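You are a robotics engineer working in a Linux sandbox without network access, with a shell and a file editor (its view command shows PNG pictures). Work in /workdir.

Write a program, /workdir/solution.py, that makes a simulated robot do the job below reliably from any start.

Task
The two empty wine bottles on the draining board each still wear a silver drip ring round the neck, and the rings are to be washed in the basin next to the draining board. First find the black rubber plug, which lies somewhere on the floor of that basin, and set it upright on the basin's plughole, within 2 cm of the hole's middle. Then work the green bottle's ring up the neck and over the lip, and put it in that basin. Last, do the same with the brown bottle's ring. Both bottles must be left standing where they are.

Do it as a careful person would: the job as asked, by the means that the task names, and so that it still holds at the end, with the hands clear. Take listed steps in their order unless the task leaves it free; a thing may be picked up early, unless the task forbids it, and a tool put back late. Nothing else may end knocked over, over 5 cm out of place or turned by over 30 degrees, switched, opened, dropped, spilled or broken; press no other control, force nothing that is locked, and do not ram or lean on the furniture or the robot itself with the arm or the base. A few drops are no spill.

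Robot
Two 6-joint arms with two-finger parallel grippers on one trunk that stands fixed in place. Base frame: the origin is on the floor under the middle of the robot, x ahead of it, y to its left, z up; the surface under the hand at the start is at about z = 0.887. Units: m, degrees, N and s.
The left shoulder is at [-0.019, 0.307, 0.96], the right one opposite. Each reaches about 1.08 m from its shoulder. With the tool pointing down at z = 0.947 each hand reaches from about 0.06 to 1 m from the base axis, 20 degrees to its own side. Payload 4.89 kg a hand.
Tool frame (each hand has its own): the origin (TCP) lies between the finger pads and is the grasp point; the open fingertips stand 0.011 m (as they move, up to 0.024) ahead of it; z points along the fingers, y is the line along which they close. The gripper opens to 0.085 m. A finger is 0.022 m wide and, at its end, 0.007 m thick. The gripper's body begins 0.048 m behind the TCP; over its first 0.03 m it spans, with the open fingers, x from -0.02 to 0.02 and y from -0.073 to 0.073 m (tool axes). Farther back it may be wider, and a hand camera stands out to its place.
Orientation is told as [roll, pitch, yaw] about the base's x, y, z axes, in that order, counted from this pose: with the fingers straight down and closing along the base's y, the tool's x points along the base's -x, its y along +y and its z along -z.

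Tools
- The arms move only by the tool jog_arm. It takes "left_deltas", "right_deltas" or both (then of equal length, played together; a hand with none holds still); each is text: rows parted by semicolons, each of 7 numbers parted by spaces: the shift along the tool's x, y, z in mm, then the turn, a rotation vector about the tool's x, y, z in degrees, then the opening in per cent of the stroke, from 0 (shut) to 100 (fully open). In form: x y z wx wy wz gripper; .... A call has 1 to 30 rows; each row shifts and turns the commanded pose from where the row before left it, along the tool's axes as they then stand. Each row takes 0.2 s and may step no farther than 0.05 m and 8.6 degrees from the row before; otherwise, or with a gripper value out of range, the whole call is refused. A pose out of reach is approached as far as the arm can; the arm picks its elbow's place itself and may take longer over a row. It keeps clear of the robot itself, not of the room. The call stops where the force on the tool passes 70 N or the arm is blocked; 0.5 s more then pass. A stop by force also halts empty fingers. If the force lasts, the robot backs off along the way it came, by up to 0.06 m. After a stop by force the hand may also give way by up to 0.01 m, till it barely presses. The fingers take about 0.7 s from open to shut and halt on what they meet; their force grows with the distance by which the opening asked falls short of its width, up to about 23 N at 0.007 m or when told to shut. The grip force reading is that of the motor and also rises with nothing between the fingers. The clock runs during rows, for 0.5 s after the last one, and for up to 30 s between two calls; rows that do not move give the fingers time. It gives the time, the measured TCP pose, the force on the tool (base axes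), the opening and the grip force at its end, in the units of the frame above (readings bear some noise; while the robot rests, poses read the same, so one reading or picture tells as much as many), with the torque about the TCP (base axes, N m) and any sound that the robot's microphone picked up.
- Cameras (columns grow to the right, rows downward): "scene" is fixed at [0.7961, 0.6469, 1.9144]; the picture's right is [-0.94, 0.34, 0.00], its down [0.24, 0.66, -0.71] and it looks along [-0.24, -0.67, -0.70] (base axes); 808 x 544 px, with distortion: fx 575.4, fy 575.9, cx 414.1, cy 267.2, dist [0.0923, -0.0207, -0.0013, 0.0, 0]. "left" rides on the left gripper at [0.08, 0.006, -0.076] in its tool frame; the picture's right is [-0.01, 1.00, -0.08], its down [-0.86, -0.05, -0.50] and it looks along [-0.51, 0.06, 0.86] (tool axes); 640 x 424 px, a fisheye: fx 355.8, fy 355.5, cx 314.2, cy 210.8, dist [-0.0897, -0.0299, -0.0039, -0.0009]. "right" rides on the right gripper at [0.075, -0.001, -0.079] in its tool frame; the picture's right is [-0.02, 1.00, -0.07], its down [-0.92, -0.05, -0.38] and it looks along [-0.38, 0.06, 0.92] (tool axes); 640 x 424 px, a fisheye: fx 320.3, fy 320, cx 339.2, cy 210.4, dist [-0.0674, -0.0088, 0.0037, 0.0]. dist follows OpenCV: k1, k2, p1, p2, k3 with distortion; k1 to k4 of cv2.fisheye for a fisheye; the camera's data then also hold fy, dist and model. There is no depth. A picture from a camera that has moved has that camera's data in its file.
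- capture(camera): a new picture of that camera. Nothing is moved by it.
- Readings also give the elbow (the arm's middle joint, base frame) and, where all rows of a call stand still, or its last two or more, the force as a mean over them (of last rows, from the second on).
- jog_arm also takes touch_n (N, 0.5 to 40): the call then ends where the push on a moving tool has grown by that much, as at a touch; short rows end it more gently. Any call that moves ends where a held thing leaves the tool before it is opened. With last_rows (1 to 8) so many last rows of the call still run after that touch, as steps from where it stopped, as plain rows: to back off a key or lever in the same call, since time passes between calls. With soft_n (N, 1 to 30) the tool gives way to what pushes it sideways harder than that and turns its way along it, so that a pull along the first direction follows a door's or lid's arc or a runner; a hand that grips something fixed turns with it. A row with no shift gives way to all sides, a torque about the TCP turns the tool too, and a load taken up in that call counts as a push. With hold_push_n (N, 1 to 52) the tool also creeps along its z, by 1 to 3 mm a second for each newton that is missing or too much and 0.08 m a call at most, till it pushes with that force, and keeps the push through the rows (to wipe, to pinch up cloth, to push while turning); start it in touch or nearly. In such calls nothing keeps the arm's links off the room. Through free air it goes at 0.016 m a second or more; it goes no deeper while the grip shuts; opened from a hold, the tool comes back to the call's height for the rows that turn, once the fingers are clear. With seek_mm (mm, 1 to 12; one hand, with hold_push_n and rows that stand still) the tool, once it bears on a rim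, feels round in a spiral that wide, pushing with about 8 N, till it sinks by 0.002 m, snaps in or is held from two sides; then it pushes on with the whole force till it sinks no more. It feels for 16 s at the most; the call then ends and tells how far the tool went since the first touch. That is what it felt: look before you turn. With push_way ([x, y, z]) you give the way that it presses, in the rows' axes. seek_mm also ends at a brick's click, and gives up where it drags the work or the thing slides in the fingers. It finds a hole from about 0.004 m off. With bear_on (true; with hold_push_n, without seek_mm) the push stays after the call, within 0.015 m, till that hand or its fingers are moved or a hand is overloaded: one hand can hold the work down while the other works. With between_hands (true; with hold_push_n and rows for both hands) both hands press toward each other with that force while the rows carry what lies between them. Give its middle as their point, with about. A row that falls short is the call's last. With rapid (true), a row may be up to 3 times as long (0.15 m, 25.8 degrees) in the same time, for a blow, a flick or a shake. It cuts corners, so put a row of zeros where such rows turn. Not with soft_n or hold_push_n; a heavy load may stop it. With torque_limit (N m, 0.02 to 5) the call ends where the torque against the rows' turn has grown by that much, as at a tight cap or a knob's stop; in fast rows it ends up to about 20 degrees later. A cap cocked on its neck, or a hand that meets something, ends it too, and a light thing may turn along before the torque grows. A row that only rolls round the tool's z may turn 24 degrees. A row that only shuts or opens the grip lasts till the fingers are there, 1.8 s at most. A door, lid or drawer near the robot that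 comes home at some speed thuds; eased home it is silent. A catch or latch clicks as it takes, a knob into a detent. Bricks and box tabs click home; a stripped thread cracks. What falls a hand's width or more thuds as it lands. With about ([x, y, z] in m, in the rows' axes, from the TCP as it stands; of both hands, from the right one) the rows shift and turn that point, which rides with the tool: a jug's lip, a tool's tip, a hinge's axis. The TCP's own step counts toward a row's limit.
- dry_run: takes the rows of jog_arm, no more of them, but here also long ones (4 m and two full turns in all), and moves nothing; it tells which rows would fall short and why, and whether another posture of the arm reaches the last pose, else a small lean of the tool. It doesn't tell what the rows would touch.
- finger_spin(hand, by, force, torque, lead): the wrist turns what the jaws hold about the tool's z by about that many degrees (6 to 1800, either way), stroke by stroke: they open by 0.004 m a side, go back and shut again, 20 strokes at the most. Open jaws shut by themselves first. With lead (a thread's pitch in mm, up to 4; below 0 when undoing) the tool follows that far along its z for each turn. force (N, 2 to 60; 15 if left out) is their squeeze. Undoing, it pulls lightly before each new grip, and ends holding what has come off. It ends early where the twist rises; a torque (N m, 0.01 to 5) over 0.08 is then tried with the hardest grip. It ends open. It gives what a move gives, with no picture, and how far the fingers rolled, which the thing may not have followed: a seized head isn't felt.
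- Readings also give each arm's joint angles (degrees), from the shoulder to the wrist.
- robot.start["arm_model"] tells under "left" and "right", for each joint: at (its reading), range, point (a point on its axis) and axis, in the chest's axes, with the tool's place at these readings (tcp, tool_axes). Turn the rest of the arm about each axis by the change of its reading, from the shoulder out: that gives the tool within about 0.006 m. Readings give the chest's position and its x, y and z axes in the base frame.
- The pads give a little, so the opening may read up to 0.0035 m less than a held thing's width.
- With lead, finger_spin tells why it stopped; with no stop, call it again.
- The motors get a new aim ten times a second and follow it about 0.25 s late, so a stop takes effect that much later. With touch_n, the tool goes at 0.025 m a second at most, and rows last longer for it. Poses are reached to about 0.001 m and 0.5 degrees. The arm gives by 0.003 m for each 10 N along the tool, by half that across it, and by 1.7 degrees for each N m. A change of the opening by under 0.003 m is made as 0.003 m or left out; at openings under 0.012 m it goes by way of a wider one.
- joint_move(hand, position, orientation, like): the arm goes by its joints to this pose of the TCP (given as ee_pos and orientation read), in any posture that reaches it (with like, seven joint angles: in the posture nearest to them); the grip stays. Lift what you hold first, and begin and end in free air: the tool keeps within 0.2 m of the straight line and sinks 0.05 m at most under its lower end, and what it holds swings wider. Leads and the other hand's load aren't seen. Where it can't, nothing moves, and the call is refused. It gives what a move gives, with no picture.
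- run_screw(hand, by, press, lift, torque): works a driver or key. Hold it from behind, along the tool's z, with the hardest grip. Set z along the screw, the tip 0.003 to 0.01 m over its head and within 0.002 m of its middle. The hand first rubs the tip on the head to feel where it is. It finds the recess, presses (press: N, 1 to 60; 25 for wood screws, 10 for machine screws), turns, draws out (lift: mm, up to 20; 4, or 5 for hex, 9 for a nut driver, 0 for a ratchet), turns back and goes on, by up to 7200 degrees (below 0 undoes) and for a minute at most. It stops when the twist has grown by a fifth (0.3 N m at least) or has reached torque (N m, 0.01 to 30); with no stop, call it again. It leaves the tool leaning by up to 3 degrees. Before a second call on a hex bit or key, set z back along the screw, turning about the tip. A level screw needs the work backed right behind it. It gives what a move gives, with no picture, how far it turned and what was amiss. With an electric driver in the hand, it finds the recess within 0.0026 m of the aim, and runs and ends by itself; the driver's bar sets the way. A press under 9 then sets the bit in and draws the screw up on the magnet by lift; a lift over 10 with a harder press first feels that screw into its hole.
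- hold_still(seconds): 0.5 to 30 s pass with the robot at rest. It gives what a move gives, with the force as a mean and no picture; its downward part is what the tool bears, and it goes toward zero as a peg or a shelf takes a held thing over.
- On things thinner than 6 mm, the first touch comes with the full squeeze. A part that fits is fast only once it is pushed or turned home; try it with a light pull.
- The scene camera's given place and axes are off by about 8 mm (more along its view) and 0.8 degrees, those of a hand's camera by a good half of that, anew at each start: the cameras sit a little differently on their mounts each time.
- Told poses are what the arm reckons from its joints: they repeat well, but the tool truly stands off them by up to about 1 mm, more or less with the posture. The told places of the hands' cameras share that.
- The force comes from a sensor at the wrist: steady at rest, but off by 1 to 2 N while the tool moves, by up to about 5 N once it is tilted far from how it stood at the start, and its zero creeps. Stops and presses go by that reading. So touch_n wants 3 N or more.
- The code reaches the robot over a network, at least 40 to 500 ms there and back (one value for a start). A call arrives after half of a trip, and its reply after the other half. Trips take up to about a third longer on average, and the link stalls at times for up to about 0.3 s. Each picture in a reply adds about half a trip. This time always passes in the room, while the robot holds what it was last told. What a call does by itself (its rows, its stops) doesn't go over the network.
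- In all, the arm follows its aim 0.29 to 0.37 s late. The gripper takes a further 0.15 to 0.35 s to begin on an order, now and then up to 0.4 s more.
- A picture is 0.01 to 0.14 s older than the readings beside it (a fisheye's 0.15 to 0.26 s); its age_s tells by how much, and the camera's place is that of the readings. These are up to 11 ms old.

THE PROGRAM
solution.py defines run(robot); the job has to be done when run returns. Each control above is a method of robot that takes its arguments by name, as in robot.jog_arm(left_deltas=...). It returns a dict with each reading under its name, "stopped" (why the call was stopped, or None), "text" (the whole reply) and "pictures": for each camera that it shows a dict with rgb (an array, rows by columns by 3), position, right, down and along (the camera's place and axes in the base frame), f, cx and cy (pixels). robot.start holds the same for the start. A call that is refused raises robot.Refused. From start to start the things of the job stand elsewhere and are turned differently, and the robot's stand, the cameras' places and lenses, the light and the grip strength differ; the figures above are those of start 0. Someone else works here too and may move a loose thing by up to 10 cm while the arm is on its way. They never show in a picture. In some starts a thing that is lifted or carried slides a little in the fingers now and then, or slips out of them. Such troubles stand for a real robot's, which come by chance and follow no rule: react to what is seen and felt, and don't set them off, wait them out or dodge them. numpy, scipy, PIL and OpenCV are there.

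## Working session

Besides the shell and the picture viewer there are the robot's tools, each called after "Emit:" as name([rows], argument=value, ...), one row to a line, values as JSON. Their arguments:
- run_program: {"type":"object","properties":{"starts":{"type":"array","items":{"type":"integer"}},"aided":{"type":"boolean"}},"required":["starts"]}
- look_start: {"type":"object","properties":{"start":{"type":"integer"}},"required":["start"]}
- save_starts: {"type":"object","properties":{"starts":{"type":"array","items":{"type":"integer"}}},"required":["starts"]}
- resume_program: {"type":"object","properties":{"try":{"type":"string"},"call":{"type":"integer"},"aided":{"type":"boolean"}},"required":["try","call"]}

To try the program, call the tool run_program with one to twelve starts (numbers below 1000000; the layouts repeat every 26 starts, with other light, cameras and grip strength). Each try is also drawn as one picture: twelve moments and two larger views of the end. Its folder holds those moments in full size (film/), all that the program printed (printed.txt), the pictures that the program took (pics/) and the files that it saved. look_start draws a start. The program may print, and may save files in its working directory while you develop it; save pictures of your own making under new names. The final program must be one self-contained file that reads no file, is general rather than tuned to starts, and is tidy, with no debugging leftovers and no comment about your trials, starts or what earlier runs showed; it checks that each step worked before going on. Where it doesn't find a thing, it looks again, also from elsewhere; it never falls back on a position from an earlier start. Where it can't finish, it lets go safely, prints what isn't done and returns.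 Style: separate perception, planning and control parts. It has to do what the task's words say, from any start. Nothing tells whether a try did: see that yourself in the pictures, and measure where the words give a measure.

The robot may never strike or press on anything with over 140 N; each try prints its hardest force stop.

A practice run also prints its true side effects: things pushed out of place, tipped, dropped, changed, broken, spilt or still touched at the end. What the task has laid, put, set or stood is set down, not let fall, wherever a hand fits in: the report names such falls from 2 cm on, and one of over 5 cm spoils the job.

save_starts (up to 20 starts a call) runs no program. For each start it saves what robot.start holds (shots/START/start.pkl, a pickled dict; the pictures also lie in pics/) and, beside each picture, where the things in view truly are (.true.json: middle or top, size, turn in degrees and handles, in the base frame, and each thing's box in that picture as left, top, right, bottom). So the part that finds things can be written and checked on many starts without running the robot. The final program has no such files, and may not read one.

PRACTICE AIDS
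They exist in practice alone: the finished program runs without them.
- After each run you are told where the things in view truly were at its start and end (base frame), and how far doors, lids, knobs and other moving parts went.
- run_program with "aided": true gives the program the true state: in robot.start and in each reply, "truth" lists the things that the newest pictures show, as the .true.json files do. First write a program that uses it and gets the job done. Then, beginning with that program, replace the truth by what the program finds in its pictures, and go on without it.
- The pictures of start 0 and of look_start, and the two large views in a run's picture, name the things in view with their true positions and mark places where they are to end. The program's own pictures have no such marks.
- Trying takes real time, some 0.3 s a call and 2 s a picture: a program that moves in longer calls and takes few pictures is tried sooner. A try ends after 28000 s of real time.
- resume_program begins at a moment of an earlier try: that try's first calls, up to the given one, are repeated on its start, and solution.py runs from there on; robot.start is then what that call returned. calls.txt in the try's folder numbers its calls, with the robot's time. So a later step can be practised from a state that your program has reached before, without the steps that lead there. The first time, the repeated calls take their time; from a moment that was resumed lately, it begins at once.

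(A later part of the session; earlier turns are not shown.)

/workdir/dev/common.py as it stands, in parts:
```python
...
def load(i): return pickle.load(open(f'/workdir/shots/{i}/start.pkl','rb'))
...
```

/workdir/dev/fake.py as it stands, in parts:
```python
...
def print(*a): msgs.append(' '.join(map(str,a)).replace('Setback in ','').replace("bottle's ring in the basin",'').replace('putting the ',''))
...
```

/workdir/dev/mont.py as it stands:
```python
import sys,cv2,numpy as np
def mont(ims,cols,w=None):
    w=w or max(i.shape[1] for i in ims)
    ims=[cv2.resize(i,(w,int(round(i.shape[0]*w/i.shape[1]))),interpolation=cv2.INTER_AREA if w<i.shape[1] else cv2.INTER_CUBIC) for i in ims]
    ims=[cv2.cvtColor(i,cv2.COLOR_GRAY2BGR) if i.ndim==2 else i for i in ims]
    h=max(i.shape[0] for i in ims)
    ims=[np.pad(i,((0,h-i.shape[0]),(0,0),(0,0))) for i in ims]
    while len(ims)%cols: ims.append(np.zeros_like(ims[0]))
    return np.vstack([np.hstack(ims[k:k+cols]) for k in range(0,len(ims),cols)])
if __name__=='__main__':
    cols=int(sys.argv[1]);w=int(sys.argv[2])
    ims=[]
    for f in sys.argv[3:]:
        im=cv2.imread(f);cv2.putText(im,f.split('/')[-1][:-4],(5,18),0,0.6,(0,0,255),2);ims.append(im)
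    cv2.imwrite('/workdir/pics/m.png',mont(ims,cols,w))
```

```bash
cd /workdir && cat /tmp/fake1.txt | tail -30 && wc -l parts/*.py && cat parts/60_job.py
```

```text
101 141 5 (0.0373, 'park')  [[11, -7], [-8, -30], [23, -48]] [0.82 0.01] [('setting the plug on the plughole: neither arm has room to take it', 7)] Not done
106 284 9 (-0.0004, 'let_go') rp [[-6, -12], [25, -49], [-16, -54]] [ 0.83 -0.07] [('green : neither arm has room to take it', 7)] Not done
111 1237 23 (0.0263, 'let_go') lp rg [[-8, -8], [-18, -26], [15, -32]] [ 0.69 -0.04] [('green : what the fingers held slipped out', 1), ('green : the ring is neither on its bottle, nor in the basin, nor seen ', 6)] Not done
119 149 7 (0.0377, 'park')  [[0, 13], [15, -41], [-22, -60]] [0.82 0.11] [('setting the plug on the plughole: neither arm has room to take it', 7)] Not done
120 613 8 (0.017, 'pick_up') rp rg rg [[-6, -8], [9, -44], [26, -60]] [ 0.81 -0.07] [('green : what the fingers held slipped out', 1), ('brown : neither arm has room to take it', 7)] Not done
121 240 5 (0.0253, 'let_go') lp [[4, -7], [24, -31], [-2, -39]] [ 0.77 -0.  ] [('green : neither arm has room to take it', 7)] Not done
124 1028 11 (0.0246, 'let_go') lp rg [[-6, -9], [24, -40], [10, -55]] [0.79 0.12] [('green : what the fingers held slipped out', 1), ('green : the ring is neither on its bottle, nor in the basin, nor seen ', 6)] Not done
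130 156 14 (0.0373, 'park')  [[4, -13], [0, -43], [15, -61]] [ 0.74 -0.06] [('setting the plug on the plughole: neither arm has room to take it', 7)] Not done
131 1077 25 (0.0202, 'take_plug') lp rg [[2, 10], [-19, -29], [26, -40]] [0.77 0.08] [('green : what the fingers held slipped out', 1), ('green : the ring is neither on its bottle, nor in the basin, nor seen ', 6)] Not done
145 1248 18 (0.0241, 'let_go') rp rp rg rb [[-8, 11], [11, -33], [21, -51]] [ 0.76 -0.01] [('setting the plug on the plughole: what the fingers held slipped out', 1), ('brown : what the fingers held slipped out', 1), ('brown : neither arm has room to take it', 6)] Not done
148 141 11 (0.0369, 'park')  [[1, 13], [-4, -30], [24, -53]] [0.77 0.06] [('setting the plug on the plughole: neither arm has room to take it', 7)] Not done
153 251 7 (0.0043, 'let_go') lp [[11, -7], [24, -40], [-4, -47]] [0.82 0.06] [('green : neither arm has room to take it', 7)] Not done
158 248 10 (0.0125, 'take_plug') lp [[-11, 10], [26, -25], [14, -49]] [0.82 0.12] [('green : neither arm has room to take it', 7)] Not done
165 140 8 (0.0374, 'park')  [[2, 13], [-17, -26], [20, -57]] [0.74 0.07] [('setting the plug on the plughole: neither arm has room to take it', 7)] Not done
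170 251 12 (0.0098, 'let_go') lp [[8, 11], [26, -59], [-14, -60]] [0.79 0.17] [('green : neither arm has room to take it', 7)] Not done
179 1839 32 (0.0076, 'let_go') lp lg rb rb rb rb rb rb rb [[-4, 12], [-16, -29], [14, -49]] [0.82 0.16] [('green : what the fingers held slipped out', 1), ("brown : the ring isn't seen in the basin", 6), ('brown : what the fingers held slipped out', 1)] Not done
183 837 9 (0.0012, 'let_go') lp rg rb lb [[10, -4], [16, -30], [14, -48]] [0.82 0.15] [("brown : the ring isn't seen in the basin", 1)] Done: th
186 1033 7 (0.0179, 'take_plug') lp rg [[-2, 10], [25, -43], [8, -52]] [0.75 0.09] [('green : what the fingers held slipped out', 1), ('green : the ring is neither on its bottle, nor in the basin, nor seen ', 6)] Not done
191 950 12 (0.032, 'take_plug') lp rg [[-12, 2], [11, -33], [7, -51]] [0.83 0.13] [('green : what the fingers held slipped out', 1), ('green : the ring is neither on its bottle, nor in the basin, nor seen ', 6)] Not done
   94 parts/10_geometry.py
   74 parts/15_things.py
  126 parts/20_views.py
  141 parts/30_sink.py
   54 parts/32_plug.py
  122 parts/34_bottles.py
   58 parts/36_rings.py
  351 parts/40_planning.py
   96 parts/50_control.py
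  351 parts/60_job.py
 1467 total
# ============================================================================= job

PLUG_CENTRED, PLUG_STILL_ON = 0.006, 0.014
ATTEMPTS = 7
OTHER_ANGLES = (0, 20, -20, 35, -35, 10, -10)


class Job:
    """The steps of the task, each checked, and what is known of the room."""

    def __init__(self, robot):
        self.robot = robot
        self.left, self.right = Hand(robot, "left"), Hand(robot, "right")
        self.sink, self.hole, self.bottles, self.rings_in_basin = None, None, {}, []
        self.basin_views, self.board_views = [], []

    # ---- getting about

    def other(self, hand):
        return self.left if hand is self.right else self.right

    def planner(self, hand, reaching_for=None, other_parked=False):
        other = self.other(hand)
        rods = other.arm.rods(other.arm.parked() if other_parked else other.aim)
        for colour, bottle in self.bottles.items():
            rods += bottle_rods(replace(bottle, height=0.45 * bottle.height) if colour == reaching_for else bottle)
        return Planner(hand.arm, Room(self.sink, [] if len(self.bottles) == 2 else [Room.UNSEEN_BOARD], rods))

    def go(self, hand, goal):
        path = self.planner(hand).route(hand.aim, goal, max(hand.width, hand.opening))
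        if path is None:
            raise Setback(f"the {hand.name} arm has no clear way")
        hand.move(path)

    def park(self, hand):
        if np.linalg.norm(hand.aim.p - hand.arm.parked().p) > 0.01:
            self.go(hand, hand.arm.parked())

    def look_at(self, hand, target, distance, yaw, tilt):
        pose = self.planner(hand).viewpoint(hand.camera.in_tool, target, distance, yaw, tilt)
        if pose is None:
            raise Setback(f"the {hand.name} hand has no clear place to look from")
        hand.opening = STROKE
        self.go(hand, pose)
        return hand.look()

    def better_hand(self, first, plan):
        """(hand, plan) of the first hand if its plan has a fair gap, else of the one with more room."""
        choice = first, plan(first)
        if choice[1][0] < FAIR_GAP:
            choice = max(choice, (self.other(first), plan(self.other(first))), key=lambda option: option[1][0])
        if choice[1][0] < LEAST_GAP:
            raise Setback("neither arm has room to take it")
        self.park(self.other(choice[0]))
        return choice

    # ---- looking round

    def survey_sink(self, turn):
        views = [self.left.first_view, self.right.first_view]
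        if turn:
            views = [self.glance(hand, turn) for hand in (self.left, self.right)]
        rough = self.sink or find_sink(views + [View(self.robot.start["pictures"]["scene"])])
        self.sink = rough and fit_sink(views, rough)
        if self.sink is None:
            raise Setback("the basin isn't in sight")
        views = []
        for depth, distance, yaw, tilt in ((0, 0.36, 0, -8), (BASIN_DEPTH, 0.33, -30, -20)):
            target = self.sink.frame.p - depth * UP
            views.append(self.look_at(self.left, target, distance, self.sink.yaw + yaw + turn, tilt))
            sink = fit_sink(views, self.sink)
            if sink is None:
                raise Setback("the basin's rim isn't clear from above")
            self.sink, self.hole, self.basin_views = sink, sink.hole, views

    def glance(self, hand, turn):
        """A view with the hand turned on the spot."""
        before = hand.aim
        hand.move([Pose(before.p, turn_z(turn) @ before.R)])
        view = hand.look()
        hand.move([before])
        return view

    def survey_board(self, turn):
        board = self.sink.frame.to_base([0, -0.44, 0.13])
        views = []
        for yaw in (-20, 15, 45, -45):
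            views.append(self.look_at(self.right, board, 0.56, self.sink.yaw + yaw + turn / 2, 25))
            bottles = {colour: measure_bottle(views, self.sink, colour) for colour in ("green", "brown")}
            if all(bottles.values()):
                self.bottles, self.board_views = bottles, views
                return
        raise Setback("not both bottles are seen standing on the draining board")

    def survey_basin(self, hand, turn):
        """Two new views of the basin's floor, and the rings on it."""
        facing = bearing(hand.arm.base, self.hole) + turn
        self.basin_views = [self.look_at(hand, self.hole, 0.45, facing + yaw, tilt) for yaw, tilt in ((0, -8), (20, -28))]
        self.rings_in_basin = find_loose_rings(self.basin_views, self.sink.hole, BASIN_HALF[0], self.on_open_floor)

    def on_open_floor(self, points):
        return (self.sink.inset(points) > 0.015) & (np.linalg.norm((points - self.hole)[..., :2], axis=-1) > 0.02)

    def plug_in(self, views):
        for view in views[::-1]:
            plug = find_plug(view, self.sink)
            if plug is not None:
                return plug
        raise Setback("the plug isn't in sight")

    # ---- the plug

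    def seat_plug(self, turn):
        if turn:
            self.park(self.right)
            self.survey_basin(self.left, turn)
        plug = self.plug_in(self.basin_views)
        if flat_distance(plug, self.hole) < (PLUG_CENTRED if turn in OTHER_ANGLES[:3] else PLUG_STILL_ON):
            return
        hand, (_, pick, put) = self.better_hand(
            self.left, lambda hand: self.planner(hand, other_parked=True).plug_move(plug, self.hole))
        hand.opening = KNOB_OPENING
        if flat_distance(plug, self.hole) > 0.05:
            self.go(hand, put.raised(HOVER))
            hole = fit_hole(hand.look(), self.sink)
            self.hole = self.hole if hole is None else hole
        self.take_plug(hand, plug, pick)
        try:
            put = grip_on_knob(self.hole + UP * STRAINER_Z, put.R)
            carried = put.raised(0.04 if self.rings_in_basin else 0.011)
            hand.move([hand.aim.at_height(carried.p[2])], step=0.008)
            hand.move([carried], step=0.02)
            hand.feel([put.raised(-0.008)], step=0.0015, force=3.5)
        finally:
            self.let_go(hand, KNOB_OPENING)
        miss = flat_distance(self.plug_in([hand.look()]), self.hole)
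        if miss > PLUG_CENTRED:
            raise Setback(f"the plug sits {1000 * miss:.0f} mm off the hole's middle")

    def take_plug(self, hand, plug, pick):
        """Come down on the knob, looking from above and again at the last moment, and grip it."""
        self.go(hand, pick.raised(HOVER))
        seen = self.plug_in([hand.look()])
        if flat_distance(seen, plug) > 0.006:
            raise Setback("the plug isn't where it was")
        try:
            pick = grip_on_knob(seen, pick.R)
            hand.move([pick.raised(0.035)], step=0.01)
            if hand.feel([pick], step=0.004, force=5):
                raise Setback("the fingers met something above the plug")
            if flat_distance(self.plug_in([hand.look()]), seen) > 0.004:
                raise Setback("the plug isn't where it was")
            hand.grasp("plug's knob", 0.013, 0.026)
        except Setback:
            self.let_go(hand, KNOB_OPENING)
            raise

    @staticmethod
    def let_go(hand, opening):
        hand.set_opening(opening)
        hand.move([hand.aim.raised(HOVER)], step=0.015)

    # ---- the rings

    def move_ring(self, colour, count, turn):
        """Bring this bottle's ring into the basin, where it makes `count` rings."""
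        if not (self.left.holding or self.right.holding):
            self.park(self.left)
            self.survey_board(turn)
            if turn and not find_ring_on(self.board_views, self.bottles[colour]):
                self.survey_basin(self.right, turn)
                if len(self.rings_in_basin) >= count:
                    return
            self.fetch_ring(colour, turn)
        hand = self.left if self.left.holding else self.right
        self.put_ring(hand)
        self.survey_basin(hand, 0)
        if len(self.rings_in_basin) < count:
            raise Setback("the ring isn't seen in the basin")

    def fetch_ring(self, colour, turn):
        def plan(hand):
            gap, yaw, tilt = self.planner(hand, colour, other_parked=True).ring_grip(self.bottles[colour])
            return min(gap, self.room_to_put(hand, grip_on_ring(self.bottles[colour], yaw, tilt))), yaw, tilt

        hand, (_, yaw, tilt) = self.better_hand(self.right, plan)
        bottle = self.measure_ring(hand, self.bottles[colour], yaw, tilt, turn)
        if bottle:
            self.grip_ring(hand, bottle, grip_on_ring(bottle, yaw, tilt))
            self.work_ring_off(hand, bottle)
        else:
            self.pick_up(self.search_counter(turn))

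    def room_to_put(self, hand, grip):
        """The gap for setting a ring down in the basin; never under the least, since it can be handed on."""
        gap, _ = self.planner(hand, other_parked=True).ring_put(grip, free_floor(self.sink, self.rings_in_basin))
        return max(gap, LEAST_GAP)

    def measure_ring(self, hand, bottle, yaw, tilt, turn):
        """The bottle and its ring from close by, ending at the stand-off; None if its neck is bare."""
        views = [self.look_at(hand, bottle.ring - 0.03 * UP, 0.28, yaw + side + turn / 2, 42) for side in (-35, 35)]
        bottle = self.refitted(bottle, views)
        self.go(hand, stood_off(grip_on_ring(bottle, yaw, tilt)))
        views.append(hand.look())
        return find_ring_on(views, self.refitted(bottle, views))

    def refitted(self, bottle, views):
        fitted, shares = fit_bottle(views, bottle)
        DBG['refit'] = shares
        if np.mean(shares) < 0.42 or flat_distance(fitted.foot, bottle.foot) > 0.015:
            raise Setback(f"the {bottle.colour} bottle isn't where it was")
        self.bottles[bottle.colour] = fitted
        return fitted

    def grip_ring(self, hand, bottle, grip):
        """Come in level, making sure twice that the bottle stands between the fingers, and grip."""
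        across = grip.R[:, 1]
        try:
            for share, step in ((0.4, 0.02), (0.0, 0.012)):
                hand.move([stood_off(grip, share)], step)
                shift = bottle_shift(hand.look(), bottle)
                if shift is None or abs(dot(shift, across)) > 0.005 or np.hypot(*shift[:2]) > 0.01:
                    raise Setback(f"the {bottle.colour} bottle isn't where it was")
            hand.move([grip.shifted(across * dot(shift + grip.p - hand.pose.p, across))])
            hand.set_opening(0.056)
            hand.grasp("ring", 0.035, 0.054)
        except Setback:
            self.back_out(hand)
            raise

    def work_ring_off(self, hand, bottle):
        """Slide the ring up and over the lip; where it catches, ease it down and try a little aside."""
        grip = hand.aim
        try:
            for aside in (np.zeros(3), *(0.001 * level_circle(4)), *(0.0022 * level_circle(6))):
                way = grip.shifted(aside)
                under, at, over = (over_lip(way, bottle, by) for by in (-0.032, -0.008, OVER_LIP))
                if not hand.feel([under, at], step=0.004, force=3):
                    shift = bottle_shift(hand.look(), bottle, neck=(0.74, 0.77))
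                    if (shift is None or shift[2] < 0.01) and not hand.feel([over], step=0.004, force=3):
                        return
                hand.move([hand.aim.at_height(min(hand.aim.p[2], under.p[2]))], step=0.003)
            hand.feel([grip], step=0.003, force=3)
            raise Setback("the ring catches under the lip")
        except Setback:
            self.back_out(hand)
            raise

    @staticmethod
    def back_out(hand):
        hand.set_opening(STROKE)
        hand.move([stood_off(hand.aim, 0.8)], step=0.02)

    def put_ring(self, hand):
        """Set the ring on the basin's floor, or beside the basin if only the other arm gets in."""
        planner = self.planner(hand)
        gap, put = planner.ring_put(hand.aim, free_floor(self.sink, self.rings_in_basin))
        if gap < LEAST_GAP:
            gap, put = planner.ring_put(hand.aim, free_counter(self.sink, self.bottles.values()))
        if gap < LEAST_GAP:
            raise Setback("there is no room to set the ring down")
        self.go(hand, put.raised(HOVER))
        hand.move([put.raised(0.035)], step=0.012)
        for _ in range(2):
            if not hand.feel([put.raised(-0.008)], step=0.0015, force=3.5) or hand.aim.p[2] < put.p[2] + 0.008:
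                break
        self.let_go(hand, RING_OPENING)

    def search_counter(self, turn):
        """A ring that lies loose on the counter."""
        def open_counter(points):
            local = self.sink.frame.to_local(points)[..., :2]
            apart = [np.linalg.norm((points - b.foot)[..., :2], axis=-1) > 0.05 for b in self.bottles.values()]
            return (np.all((local > COUNTER_LOW) & (local < COUNTER_HIGH - 0.03), axis=-1)
                    & np.all(apart, axis=0) & (self.sink.inset(points) < 0))

        self.park(self.left)
        for x, y, yaw, tilt in ((0, -0.42, 0, -5), (-0.1, -0.3, -25, -15), (0.1, -0.35, -30, 10),
                                (-0.1, -0.55, 25, -15), (0.12, -0.55, 30, 10), (-0.1, -0.05, 30, -10)):
            target = self.sink.frame.to_base([x, y, 0])
            view = self.look_at(self.right, target, 0.52, self.sink.yaw + yaw + turn, tilt)
            for ring in find_loose_rings([view], target, 0.32, open_counter)[:2]:
                spot = np.append(ring.middle[:2], self.sink.rim_z)
                close = self.look_at(self.right, spot, 0.35, bearing(self.right.arm.base, spot), -10)
                for confirmed in find_loose_rings([view, close], spot, 0.03, open_counter):
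                    return confirmed
        raise Setback("the ring is neither on its bottle, nor in the basin, nor seen on the counter")

    def pick_up(self, ring):
        def plan(hand):
            gap, grip = self.planner(hand, other_parked=True).loose_grip(ring)
            return min(gap, self.room_to_put(hand, grip)), grip

        hand, (_, grip) = self.better_hand(self.right, plan)
        hand.opening = RING_OPENING
        self.go(hand, grip.raised(HOVER))
        seen = find_loose_rings([hand.look()], np.append(ring.middle[:2], self.sink.rim_z), 0.02,
                                lambda points: np.linalg.norm((points - ring.middle)[..., :2], axis=-1) < 0.03)
        if not seen or flat_distance(seen[0].middle, ring.middle) > 0.012:
            raise Setback("the ring isn't where it was")
        grip = grip.shifted((seen[0].middle - ring.middle) * (1, 1, 0))
        try:
            if hand.feel([grip.raised(HOVER - 0.01), grip], step=0.003, force=3.5) and hand.aim.p[2] > grip.p[2] + 0.008:
                raise Setback("the fingers came down on the ring")
            hand.grasp("ring", 0.022, 0.056)
        except Setback:
            self.let_go(hand, RING_OPENING)
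            raise
        hand.move([hand.aim.raised(HOVER)], step=0.015)

    # ---- the whole

    def keep_plug_on(self, turn):
        """Check by the newest views of the basin that the plug is still on, and seat it again if not."""
        if turn or flat_distance(self.plug_in(self.basin_views), self.hole) > PLUG_STILL_ON:
            self.seat_plug(turn)

    def persist(self, name, step):
        """Try a step till it works, each time looking from another angle."""
        for turn in OTHER_ANGLES:
            try:
                step(turn)
                return True
            except (Setback, self.robot.Refused) as trouble:
                print(f"Setback in {name}: {trouble}")
        return False

    def withdraw(self, _):
        """Set down whatever is still held and take both hands out of the way."""
        for hand in sorted((self.left, self.right), key=lambda hand: hand.aim.p[2]):
            if hand.holding:
                self.put_ring(hand)
            self.park(hand)


def run(robot):
    job = Job(robot)
    steps = [("finding the basin", job.survey_sink),
             ("finding the bottles", job.survey_board),
             ("setting the plug on the plughole", job.seat_plug),
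             ("putting the green bottle's ring in the basin", partial(job.move_ring, "green", 1)),
             ("checking the plug", job.keep_plug_on),
             ("putting the brown bottle's ring in the basin", partial(job.move_ring, "brown", 2)),
             ("checking the plug", job.keep_plug_on),
             ("checking that both bottles stand", job.survey_board)]
    while steps and job.persist(*steps[0]):
        steps.pop(0)
    undone = [name for name, _ in steps]
    if not job.persist("taking the hands away", job.withdraw):
        undone.append("taking the hands away")
    print("Not done: " + "; ".join(undone) + "." if undone else "Done: the plug is on and both rings are in the basin.")
```

```bash
cd /workdir && cat parts/32_plug.py && cat dev/P.py dev/footer.py dev/common.py dev/show.py
```

```text
def circle_map(view, grid, radius):
    ways, cell = level_circle(64), grid[1, 0, 0] - grid[0, 0, 0]
    return outline_map(edge_field(view, grid, 15 * cell), ways * radius / cell, ways)


def fit_hole(view, sink):
    """The middle of the strainer in a close view; or None."""
    def outline(q):
        return [Curve(view, view.grey, view.project(np.append(q[:2], sink.floor_z + 0.002) + q[2] * level_circle(48)), 1)]

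    grid = level_grid(sink.hole, 0.055, 0.001)
    near = np.linalg.norm(grid - sink.hole, axis=-1) < 0.009
    _, middle = peak(circle_map(view, grid, STRAINER_RADIUS) * near, grid)
    q, shares = fit_outline(outline, [*middle[:2], STRAINER_RADIUS], [0.003, 0.003, 0.0005], (3, 2))
    DBG['hole'] = q, shares
    return np.append(q[:2], sink.floor_z) if shares[0] > 0.5 else None


def plug_likeness(view, feet):
    """For each place, 0 to 1: a bright knob over a smooth disc that is darker than the floor."""
    def circles(z, radii):
        return view.look_up(view.shade, feet[:, None, None] + z * UP + np.multiply.outer(radii, level_circle(42)))

    knob, _ = circles(KNOB_Z, np.array([0.6, 0.7, 0.8, 0.9, 1.0, 1.35]) * KNOB_RADIUS)
    disc, seen = circles(2 * PLUG_EDGE_Z, np.array([0.5, 0.65, 0.85, 1.4]) * PLUG_RADIUS)
    bright = np.clip((knob[:, :-1].max(axis=1) - knob[:, -1]) / 0.3, 0, 1).mean(axis=1)
    darker = np.mean(np.clip((disc[:, 3] - disc[:, 1:3].max(axis=1)) / 0.2, -1, 1) * seen.all(axis=1), axis=1)
    rough = np.abs(np.roll(disc, 3, axis=2) + np.roll(disc, -3, axis=2) - 2 * disc)[:, :3]
    return bright * darker / (1 + (np.median(rough, axis=2).mean(axis=1) / 0.15) ** 2)


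def find_plug(view, sink):
    """The middle of the plug's foot, on the floor or on the strainer; or None."""
    grid = level_grid(sink.hole, 0.22, 0.001)
    raised = np.linalg.norm(grid - sink.hole, axis=-1) < PLUG_RADIUS
    knob = -np.where(raised, *(circle_map(view, grid + UP * (z + KNOB_Z), KNOB_RADIUS) for z in (STRAINER_Z, 0)))
    likely = (knob == ndimage.maximum_filter(knob, 9)) & (knob > 0.2) & (sink.inset(grid) > PLUG_RADIUS)
    if not likely.any():
        return None
    feet = grid[likely] + np.outer(raised[likely], UP * STRAINER_Z)
    score = np.sqrt(knob[likely]) * plug_likeness(view, feet)
    foot = feet[np.argmax(score)]
    DBG['plug'] = score.max(), np.append(0, score[np.linalg.norm(feet - foot, axis=-1) > 0.015]).max()
    if score.max() < (0.2 if np.linalg.norm(view.pose.p - foot) < 0.28 else 0.35):
        return None

    def outline(xy):
        parts = [(KNOB_Z, KNOB_RADIUS, -1)] + ([] if foot[2] > sink.floor_z else [(PLUG_EDGE_Z, PLUG_RADIUS, 1)])
        return [Curve(view, view.grey, view.project(np.append(xy, foot[2] + z) + radius * level_circle(40)), rise)
                for z, radius, rise in parts]

    return np.append(fit_outline(outline, foot[:2], [0.002, 0.002], (4, 2))[0], foot[2])


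import glob,pickle,sys,os,time
DBG={}
for f in sorted(glob.glob('/workdir/parts/[1-4]*.py')): exec(compile(open(f).read(),f,'exec'))
from common import loadrun,load,truth,sinkpose
from mont import mont
np.set_printoptions(precision=1,suppress=True,linewidth=220)
RUNS=['005_start0','004_start1','005_start2','005_start3','005_start4','005_start5','005_start6','005_start8','005_start10','005_start11','005_start12','004_start13','005_start14','005_start15']
def tpose(r,h): return Pose(np.array(r[h+'_ee_pos']),Rotation.from_euler('xyz',r[h+'_orientation'],degrees=True).as_matrix()@TOOL_DOWN)
def tsink(T):
    o,a=sinkpose(T);return Sink(Pose(o,turn_z(np.degrees(a))))
def get(T,n): return [t for t in T if t['name']==n]
def prep(d,fresh=False):
    S=loadrun(d);f=f'/tmp/mount_{d}.pkl'
    if fresh or not os.path.exists(f):
        pickle.dump({s['cam']:fit_mount(View(s['pic']),tpose(s['reading'],s['cam']),s['reading'][s['cam']+'_width']) for s in S[1:3]},open(f,'wb'))
    M=pickle.load(open(f,'rb'))
    for s in S:
        c=s['cam'];s['view']=View(s['pic'],M[c][0] if c in M else None)
        if c in M: s['tool']=tpose(s['reading'],c);s['width']=s['reading'][c+'_width'];hide_fingers(s['view'],s['tool'],s['width'])
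    return S,M
def tags(S,*t,cam=None): return [s['view'] for s in S if s['tag'] in t and (cam is None or s['cam'] in cam)]
def draw(v,pts=(),k=1,dim=True):
    im=v.rgb[:,:,::-1].copy()
    if dim: im[v.visible==0]=im[v.visible==0]*0.6+(60,0,0)
    im=cv2.resize(im.astype(np.uint8),None,fx=k,fy=k)
    for P,col in zip(pts,[(0,0,255),(0,255,0),(255,128,0),(0,255,255)]*9):
        for p in (v.project(P) if P.shape[-1]==3 else P).reshape(-1,2): cv2.circle(im,tuple(int(x) for x in np.round(p*k+(k-1)/2)),1,col,-1)
    return im
def save(ims,cols,w=None): cv2.imwrite('/workdir/pics/m.png',mont(ims,cols,w))


class _Dbg(dict):
    notes=[]
    def __setitem__(s,k,v): super().__setitem__(k,v); s.notes.append((len(_log),k,v))
DBG=_Dbg();_log=[];_run=run
import builtins
def print(*a): DBG['print']=' '.join(map(str,a)); builtins.print(len(_log),*a)
def run(robot):
    import pickle,sys
    class Spy:
        start=robot.start; Refused=robot.Refused
        def __getattr__(self,name):
            def call(**k):
                f=sys._getframe(1);st=[]
                while f and f.f_code.co_name not in('persist','run'): st.append(f.f_code.co_name);f=f.f_back
                tag=([n for n in st if n not in('look','look_at','_jog','_follow','move','feel','go','set_opening','grasp','<listcomp>')]+['?'])[0]
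                r=getattr(robot,name)(**k)
                _log.append((name,tag,k,{a:b for a,b in r.items() if a!='pictures'}))
                return r
            return call
    _log.clear();DBG.notes.clear();_log.append(('start','start',{},{a:b for a,b in robot.start.items() if a!='pictures'}))
    try: _run(Spy())
    finally: pickle.dump(_log,open('log.pkl','wb'));pickle.dump(DBG.notes,open('dbg.pkl','wb'))
import pickle,json,glob,os
import numpy as np, cv2
def load(i): return pickle.load(open(f'/workdir/shots/{i}/start.pkl','rb'))
def truth(i):
    seen={}
    for c in ('scene','left','right'):
        for t in json.load(open(f'/workdir/shots/{i}/pics/000_{c}.true.json'))['things']:
            seen[(t['name'],tuple(t.get('centre',t.get('top'))))]=t
    return list(seen.values())
def sinkpose(T):
    t=[t for t in T if t['name']=='right sink bowl'][0]
    return np.array([t['centre'][0],t['centre'][1],t['foot_top_z'][1]]),np.radians(t['yaw']+90)
def Rz(a): return np.array([[np.cos(a),-np.sin(a),0],[np.sin(a),np.cos(a),0],[0,0,1]])
def camR(p):
    R=np.array([p['right'],p['down'],p['along']],float).T
    u,_,v=np.linalg.svd(R); return u@v
def proj(p,X):
    c=(np.asarray(X)-p['position'])@camR(p)
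    d=p['dist']
    if p['model']=='fisheye':
        r=np.hypot(c[...,0],c[...,1])+1e-12; th=np.arctan2(r,c[...,2]); t2=th*th
        s=th*(1+t2*(d[0]+t2*(d[1]+t2*(d[2]+t2*d[3]))))/r
        x,y=c[...,0]*s,c[...,1]*s
    else:
        a,b=c[...,0]/c[...,2],c[...,1]/c[...,2]; r2=a*a+b*b
        k=1+r2*(d[0]+r2*(d[1]+r2*d[4]))
        x=a*k+2*d[2]*a*b+d[3]*(r2+2*a*a); y=b*k+d[2]*(r2+2*b*b)+2*d[3]*a*b
    return np.stack([p['f']*x+p['cx'],p['fy']*y+p['cy']],-1)
def ray(p,uv):
    K=np.array([[p['f'],0,p['cx']],[0,p['fy'],p['cy']],[0,0,1]])
    uv=np.asarray(uv,float).reshape(-1,1,2)
    n=(cv2.fisheye.undistortPoints(uv,K,np.array(p['dist'],float)) if p['model']=='fisheye' else cv2.undistortPoints(uv,K,np.array(p['dist'],float))).reshape(-1,2)
    d=np.c_[n,np.ones(len(n))]@camR(p).T
    return d/np.linalg.norm(d,axis=1,keepdims=True)
def tri(Os,Ds):
    A=np.zeros((3,3));b=np.zeros(3)
    for o,d in zip(Os,Ds):
        M=np.eye(3)-np.outer(d,d);A+=M;b+=M@o
    x=np.linalg.solve(A,b)
    return x,[np.linalg.norm(np.cross(x-o,d)) for o,d in zip(Os,Ds)]
def loadrun(d):
    """list of dict(tag,cam,pic,reading,truth,call)"""
    d=d if d.startswith('/') else '/workdir/runs/'+d
    log=pickle.load(open(d+'/log.pkl','rb'));out=[];reading=None;fs=sorted((f[:-4] for f in glob.glob(d+'/pics/*.png') if '/000_' not in f),key=lambda f:int(f.split('/')[-1].split('_')[0]))
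    for k,(name,tag,args,r) in enumerate(log):
        if 't' in r: reading=r
        for c in (('scene','left','right') if name=='start' else [args['camera']] if name=='capture' else []):
            f=f'{d}/pics/000_{c}' if name=='start' else fs.pop(0);assert f.endswith(c)
            p=json.load(open(f+'.json'));p={a:(np.array(b) if isinstance(b,list) else b) for a,b in p.items()}
            p['rgb']=cv2.imread(f+'.png')[:,:,::-1].copy()
            out.append(dict(tag=tag,cam=c,pic=p,reading=reading,truth=r.get('truth'),call=k))
    return out
import sys
from common import *
from mont import mont
d,cols,w=sys.argv[1],int(sys.argv[2]),int(sys.argv[3]);sel=sys.argv[4:]
ims=[]
for dd in d.split(','):
  for s in loadrun(dd):
    if not sel or s['tag'] in sel or s['cam'] in sel or str(s['call']) in sel:
        im=s['pic']['rgb'][:,:,::-1].copy();cv2.putText(im,f"{dd[4:]} {s['call']} {s['tag']}",(5,25),0,0.8,(0,0,255),2);ims.append(im)
cv2.imwrite('/workdir/pics/m.png',mont(ims,cols,w))
```

```bash
cd /workdir && cat > dev/dbg.py <<'E'
import sys,pickle,numpy as np
np.set_printoptions(precision=2,suppress=True,linewidth=200)
keys=sys.argv[2].split(',')
for d in sys.argv[1].split(','):
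    N=pickle.load(open(f'/workdir/runs/{d}/dbg.pkl','rb'))
    out=[]
    for i,k,v in N:
        if k in keys:
            try: v=np.round(np.array(v,float),2).tolist()
            except Exception: pass
            out.append(f'{i}:{v}')
    print(d,' '.join(out[:int(sys.argv[3]) if len(sys.argv)>3 else 99]))
E
python dev/dbg.py 007_start0,007_start2,007_start4,007_start7,007_start11,007_start15,007_start9,007_start1,007_start3,007_start5,007_start6,007_start12 plug 14; cat runs/007_start0/printed.txt
```

```text
007_start0 11:[0.87, 0.07] 16:[0.76, 0.07] 19:[0.14, 0.1] 25:[0.88, 0.06] 29:[0.7, 0.09] 32:[0.16, 0.11] 38:[0.84, 0.02] 42:[0.74, 0.08] 45:[0.15, 0.1] 51:[0.87, 0.14] 55:[0.64, 0.09] 58:[0.17, 0.11] 64:[0.8, 0.05] 68:[0.71, 0.08]
007_start2 9:[0.73, 0.25] 14:[0.74, 0.04] 18:[0.81, 0.07] 22:[0.62, 0.06] 25:[0.12, 0.01] 31:[0.79, 0.14] 35:[0.63, 0.05] 38:[0.17, 0.01] 44:[0.85, 0.06] 48:[0.63, 0.05] 51:[0.16, 0.0] 57:[0.82, 0.06] 61:[0.64, 0.03] 64:[0.13, 0.01]
007_start4 11:[0.74, 0.09] 16:[0.07, 0.03] 20:[0.9, 0.06] 24:[0.28, 0.03] 27:[0.08, 0.02] 33:[0.91, 0.06] 37:[0.29, 0.04] 40:[0.08, 0.03] 46:[0.92, 0.11] 50:[0.26, 0.03] 53:[0.06, 0.01] 59:[0.91, 0.05] 63:[0.26, 0.03] 66:[0.08, 0.02]
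007_start7 9:[0.86, 0.11] 14:[0.57, 0.09] 17:[0.18, 0.08] 23:[0.87, 0.05] 27:[0.46, 0.08] 30:[0.2, 0.07] 36:[0.89, 0.09] 40:[0.55, 0.11] 43:[0.17, 0.1] 49:[0.89, 0.06] 53:[0.58, 0.09] 56:[0.19, 0.1] 62:[0.86, 0.07] 66:[0.53, 0.08]
007_start11 9:[0.5, 0.13] 14:[0.18, 0.01] 18:[0.72, 0.09] 22:[0.2, 0.03] 25:[0.06, 0.06] 31:[0.69, 0.1] 35:[0.14, 0.01] 39:[0.71, 0.05] 43:[0.22, 0.02] 46:[0.07, 0.05] 52:[0.69, 0.1] 56:[0.2, 0.02] 59:[0.06, 0.05] 65:[0.68, 0.08]
007_start15 9:[0.89, 0.18] 14:[0.41, 0.08] 17:[0.11, 0.02] 23:[0.75, 0.2] 27:[0.39, 0.06] 30:[0.07, 0.04] 36:[0.88, 0.07] 40:[0.43, 0.08] 43:[0.1, 0.01] 49:[0.74, 0.22] 53:[0.41, 0.06] 56:[0.06, 0.04] 62:[0.87, 0.09] 66:[0.4, 0.08]
007_start9 9:[0.86, 0.07] 15:[0.62, 0.1] 18:[0.18, 0.09] 25:[0.91, 0.04] 30:[0.69, 0.1] 33:[0.2, 0.05] 40:[0.91, 0.07] 45:[0.61, 0.07] 48:[0.21, 0.05] 55:[0.67, 0.03] 84:[0.74, 0.05] 114:[0.82, 0.06]
007_start1 9:[0.7, 0.06] 14:[0.61, 0.08] 17:[0.21, 0.11] 24:[0.56, 0.05] 75:[0.87, 0.1] 106:[0.84, 0.09]
007_start3 9:[0.89, 0.04] 14:[0.83, 0.07] 17:[0.25, 0.13] 24:[0.78, 0.09] 55:[0.9, 0.08] 85:[0.89, 0.08]
007_start5 9:[0.83, 0.05] 14:[0.55, 0.08] 17:[0.31, 0.08] 24:[0.39, 0.04] 54:[0.87, 0.14] 84:[0.88, 0.15]
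007_start6 9:[0.76, 0.11] 14:[0.68, 0.08] 17:[0.22, 0.06] 24:[0.57, 0.02] 76:[0.91, 0.05] 106:[0.88, 0.05]
007_start12 11:[0.88, 0.12] 16:[0.77, 0.08] 19:[0.24, 0.08] 26:[0.63, 0.07] 58:[0.87, 0.13] 90:[0.89, 0.13]
21 Setback in setting the plug on the plughole: the plug isn't in sight
34 Setback in setting the plug on the plughole: the plug isn't in sight
47 Setback in setting the plug on the plughole: the plug isn't in sight
60 Setback in setting the plug on the plughole: the plug isn't in sight
73 Setback in setting the plug on the plughole: the plug isn't in sight
86 Setback in setting the plug on the plughole: the plug isn't in sight
99 Setback in setting the plug on the plughole: the plug isn't in sight
100 Not done: setting the plug on the plughole; putting the green bottle's ring in the basin; checking the plug; putting the brown bottle's ring in the basin; checking the plug; checking that both bottles stand.
```

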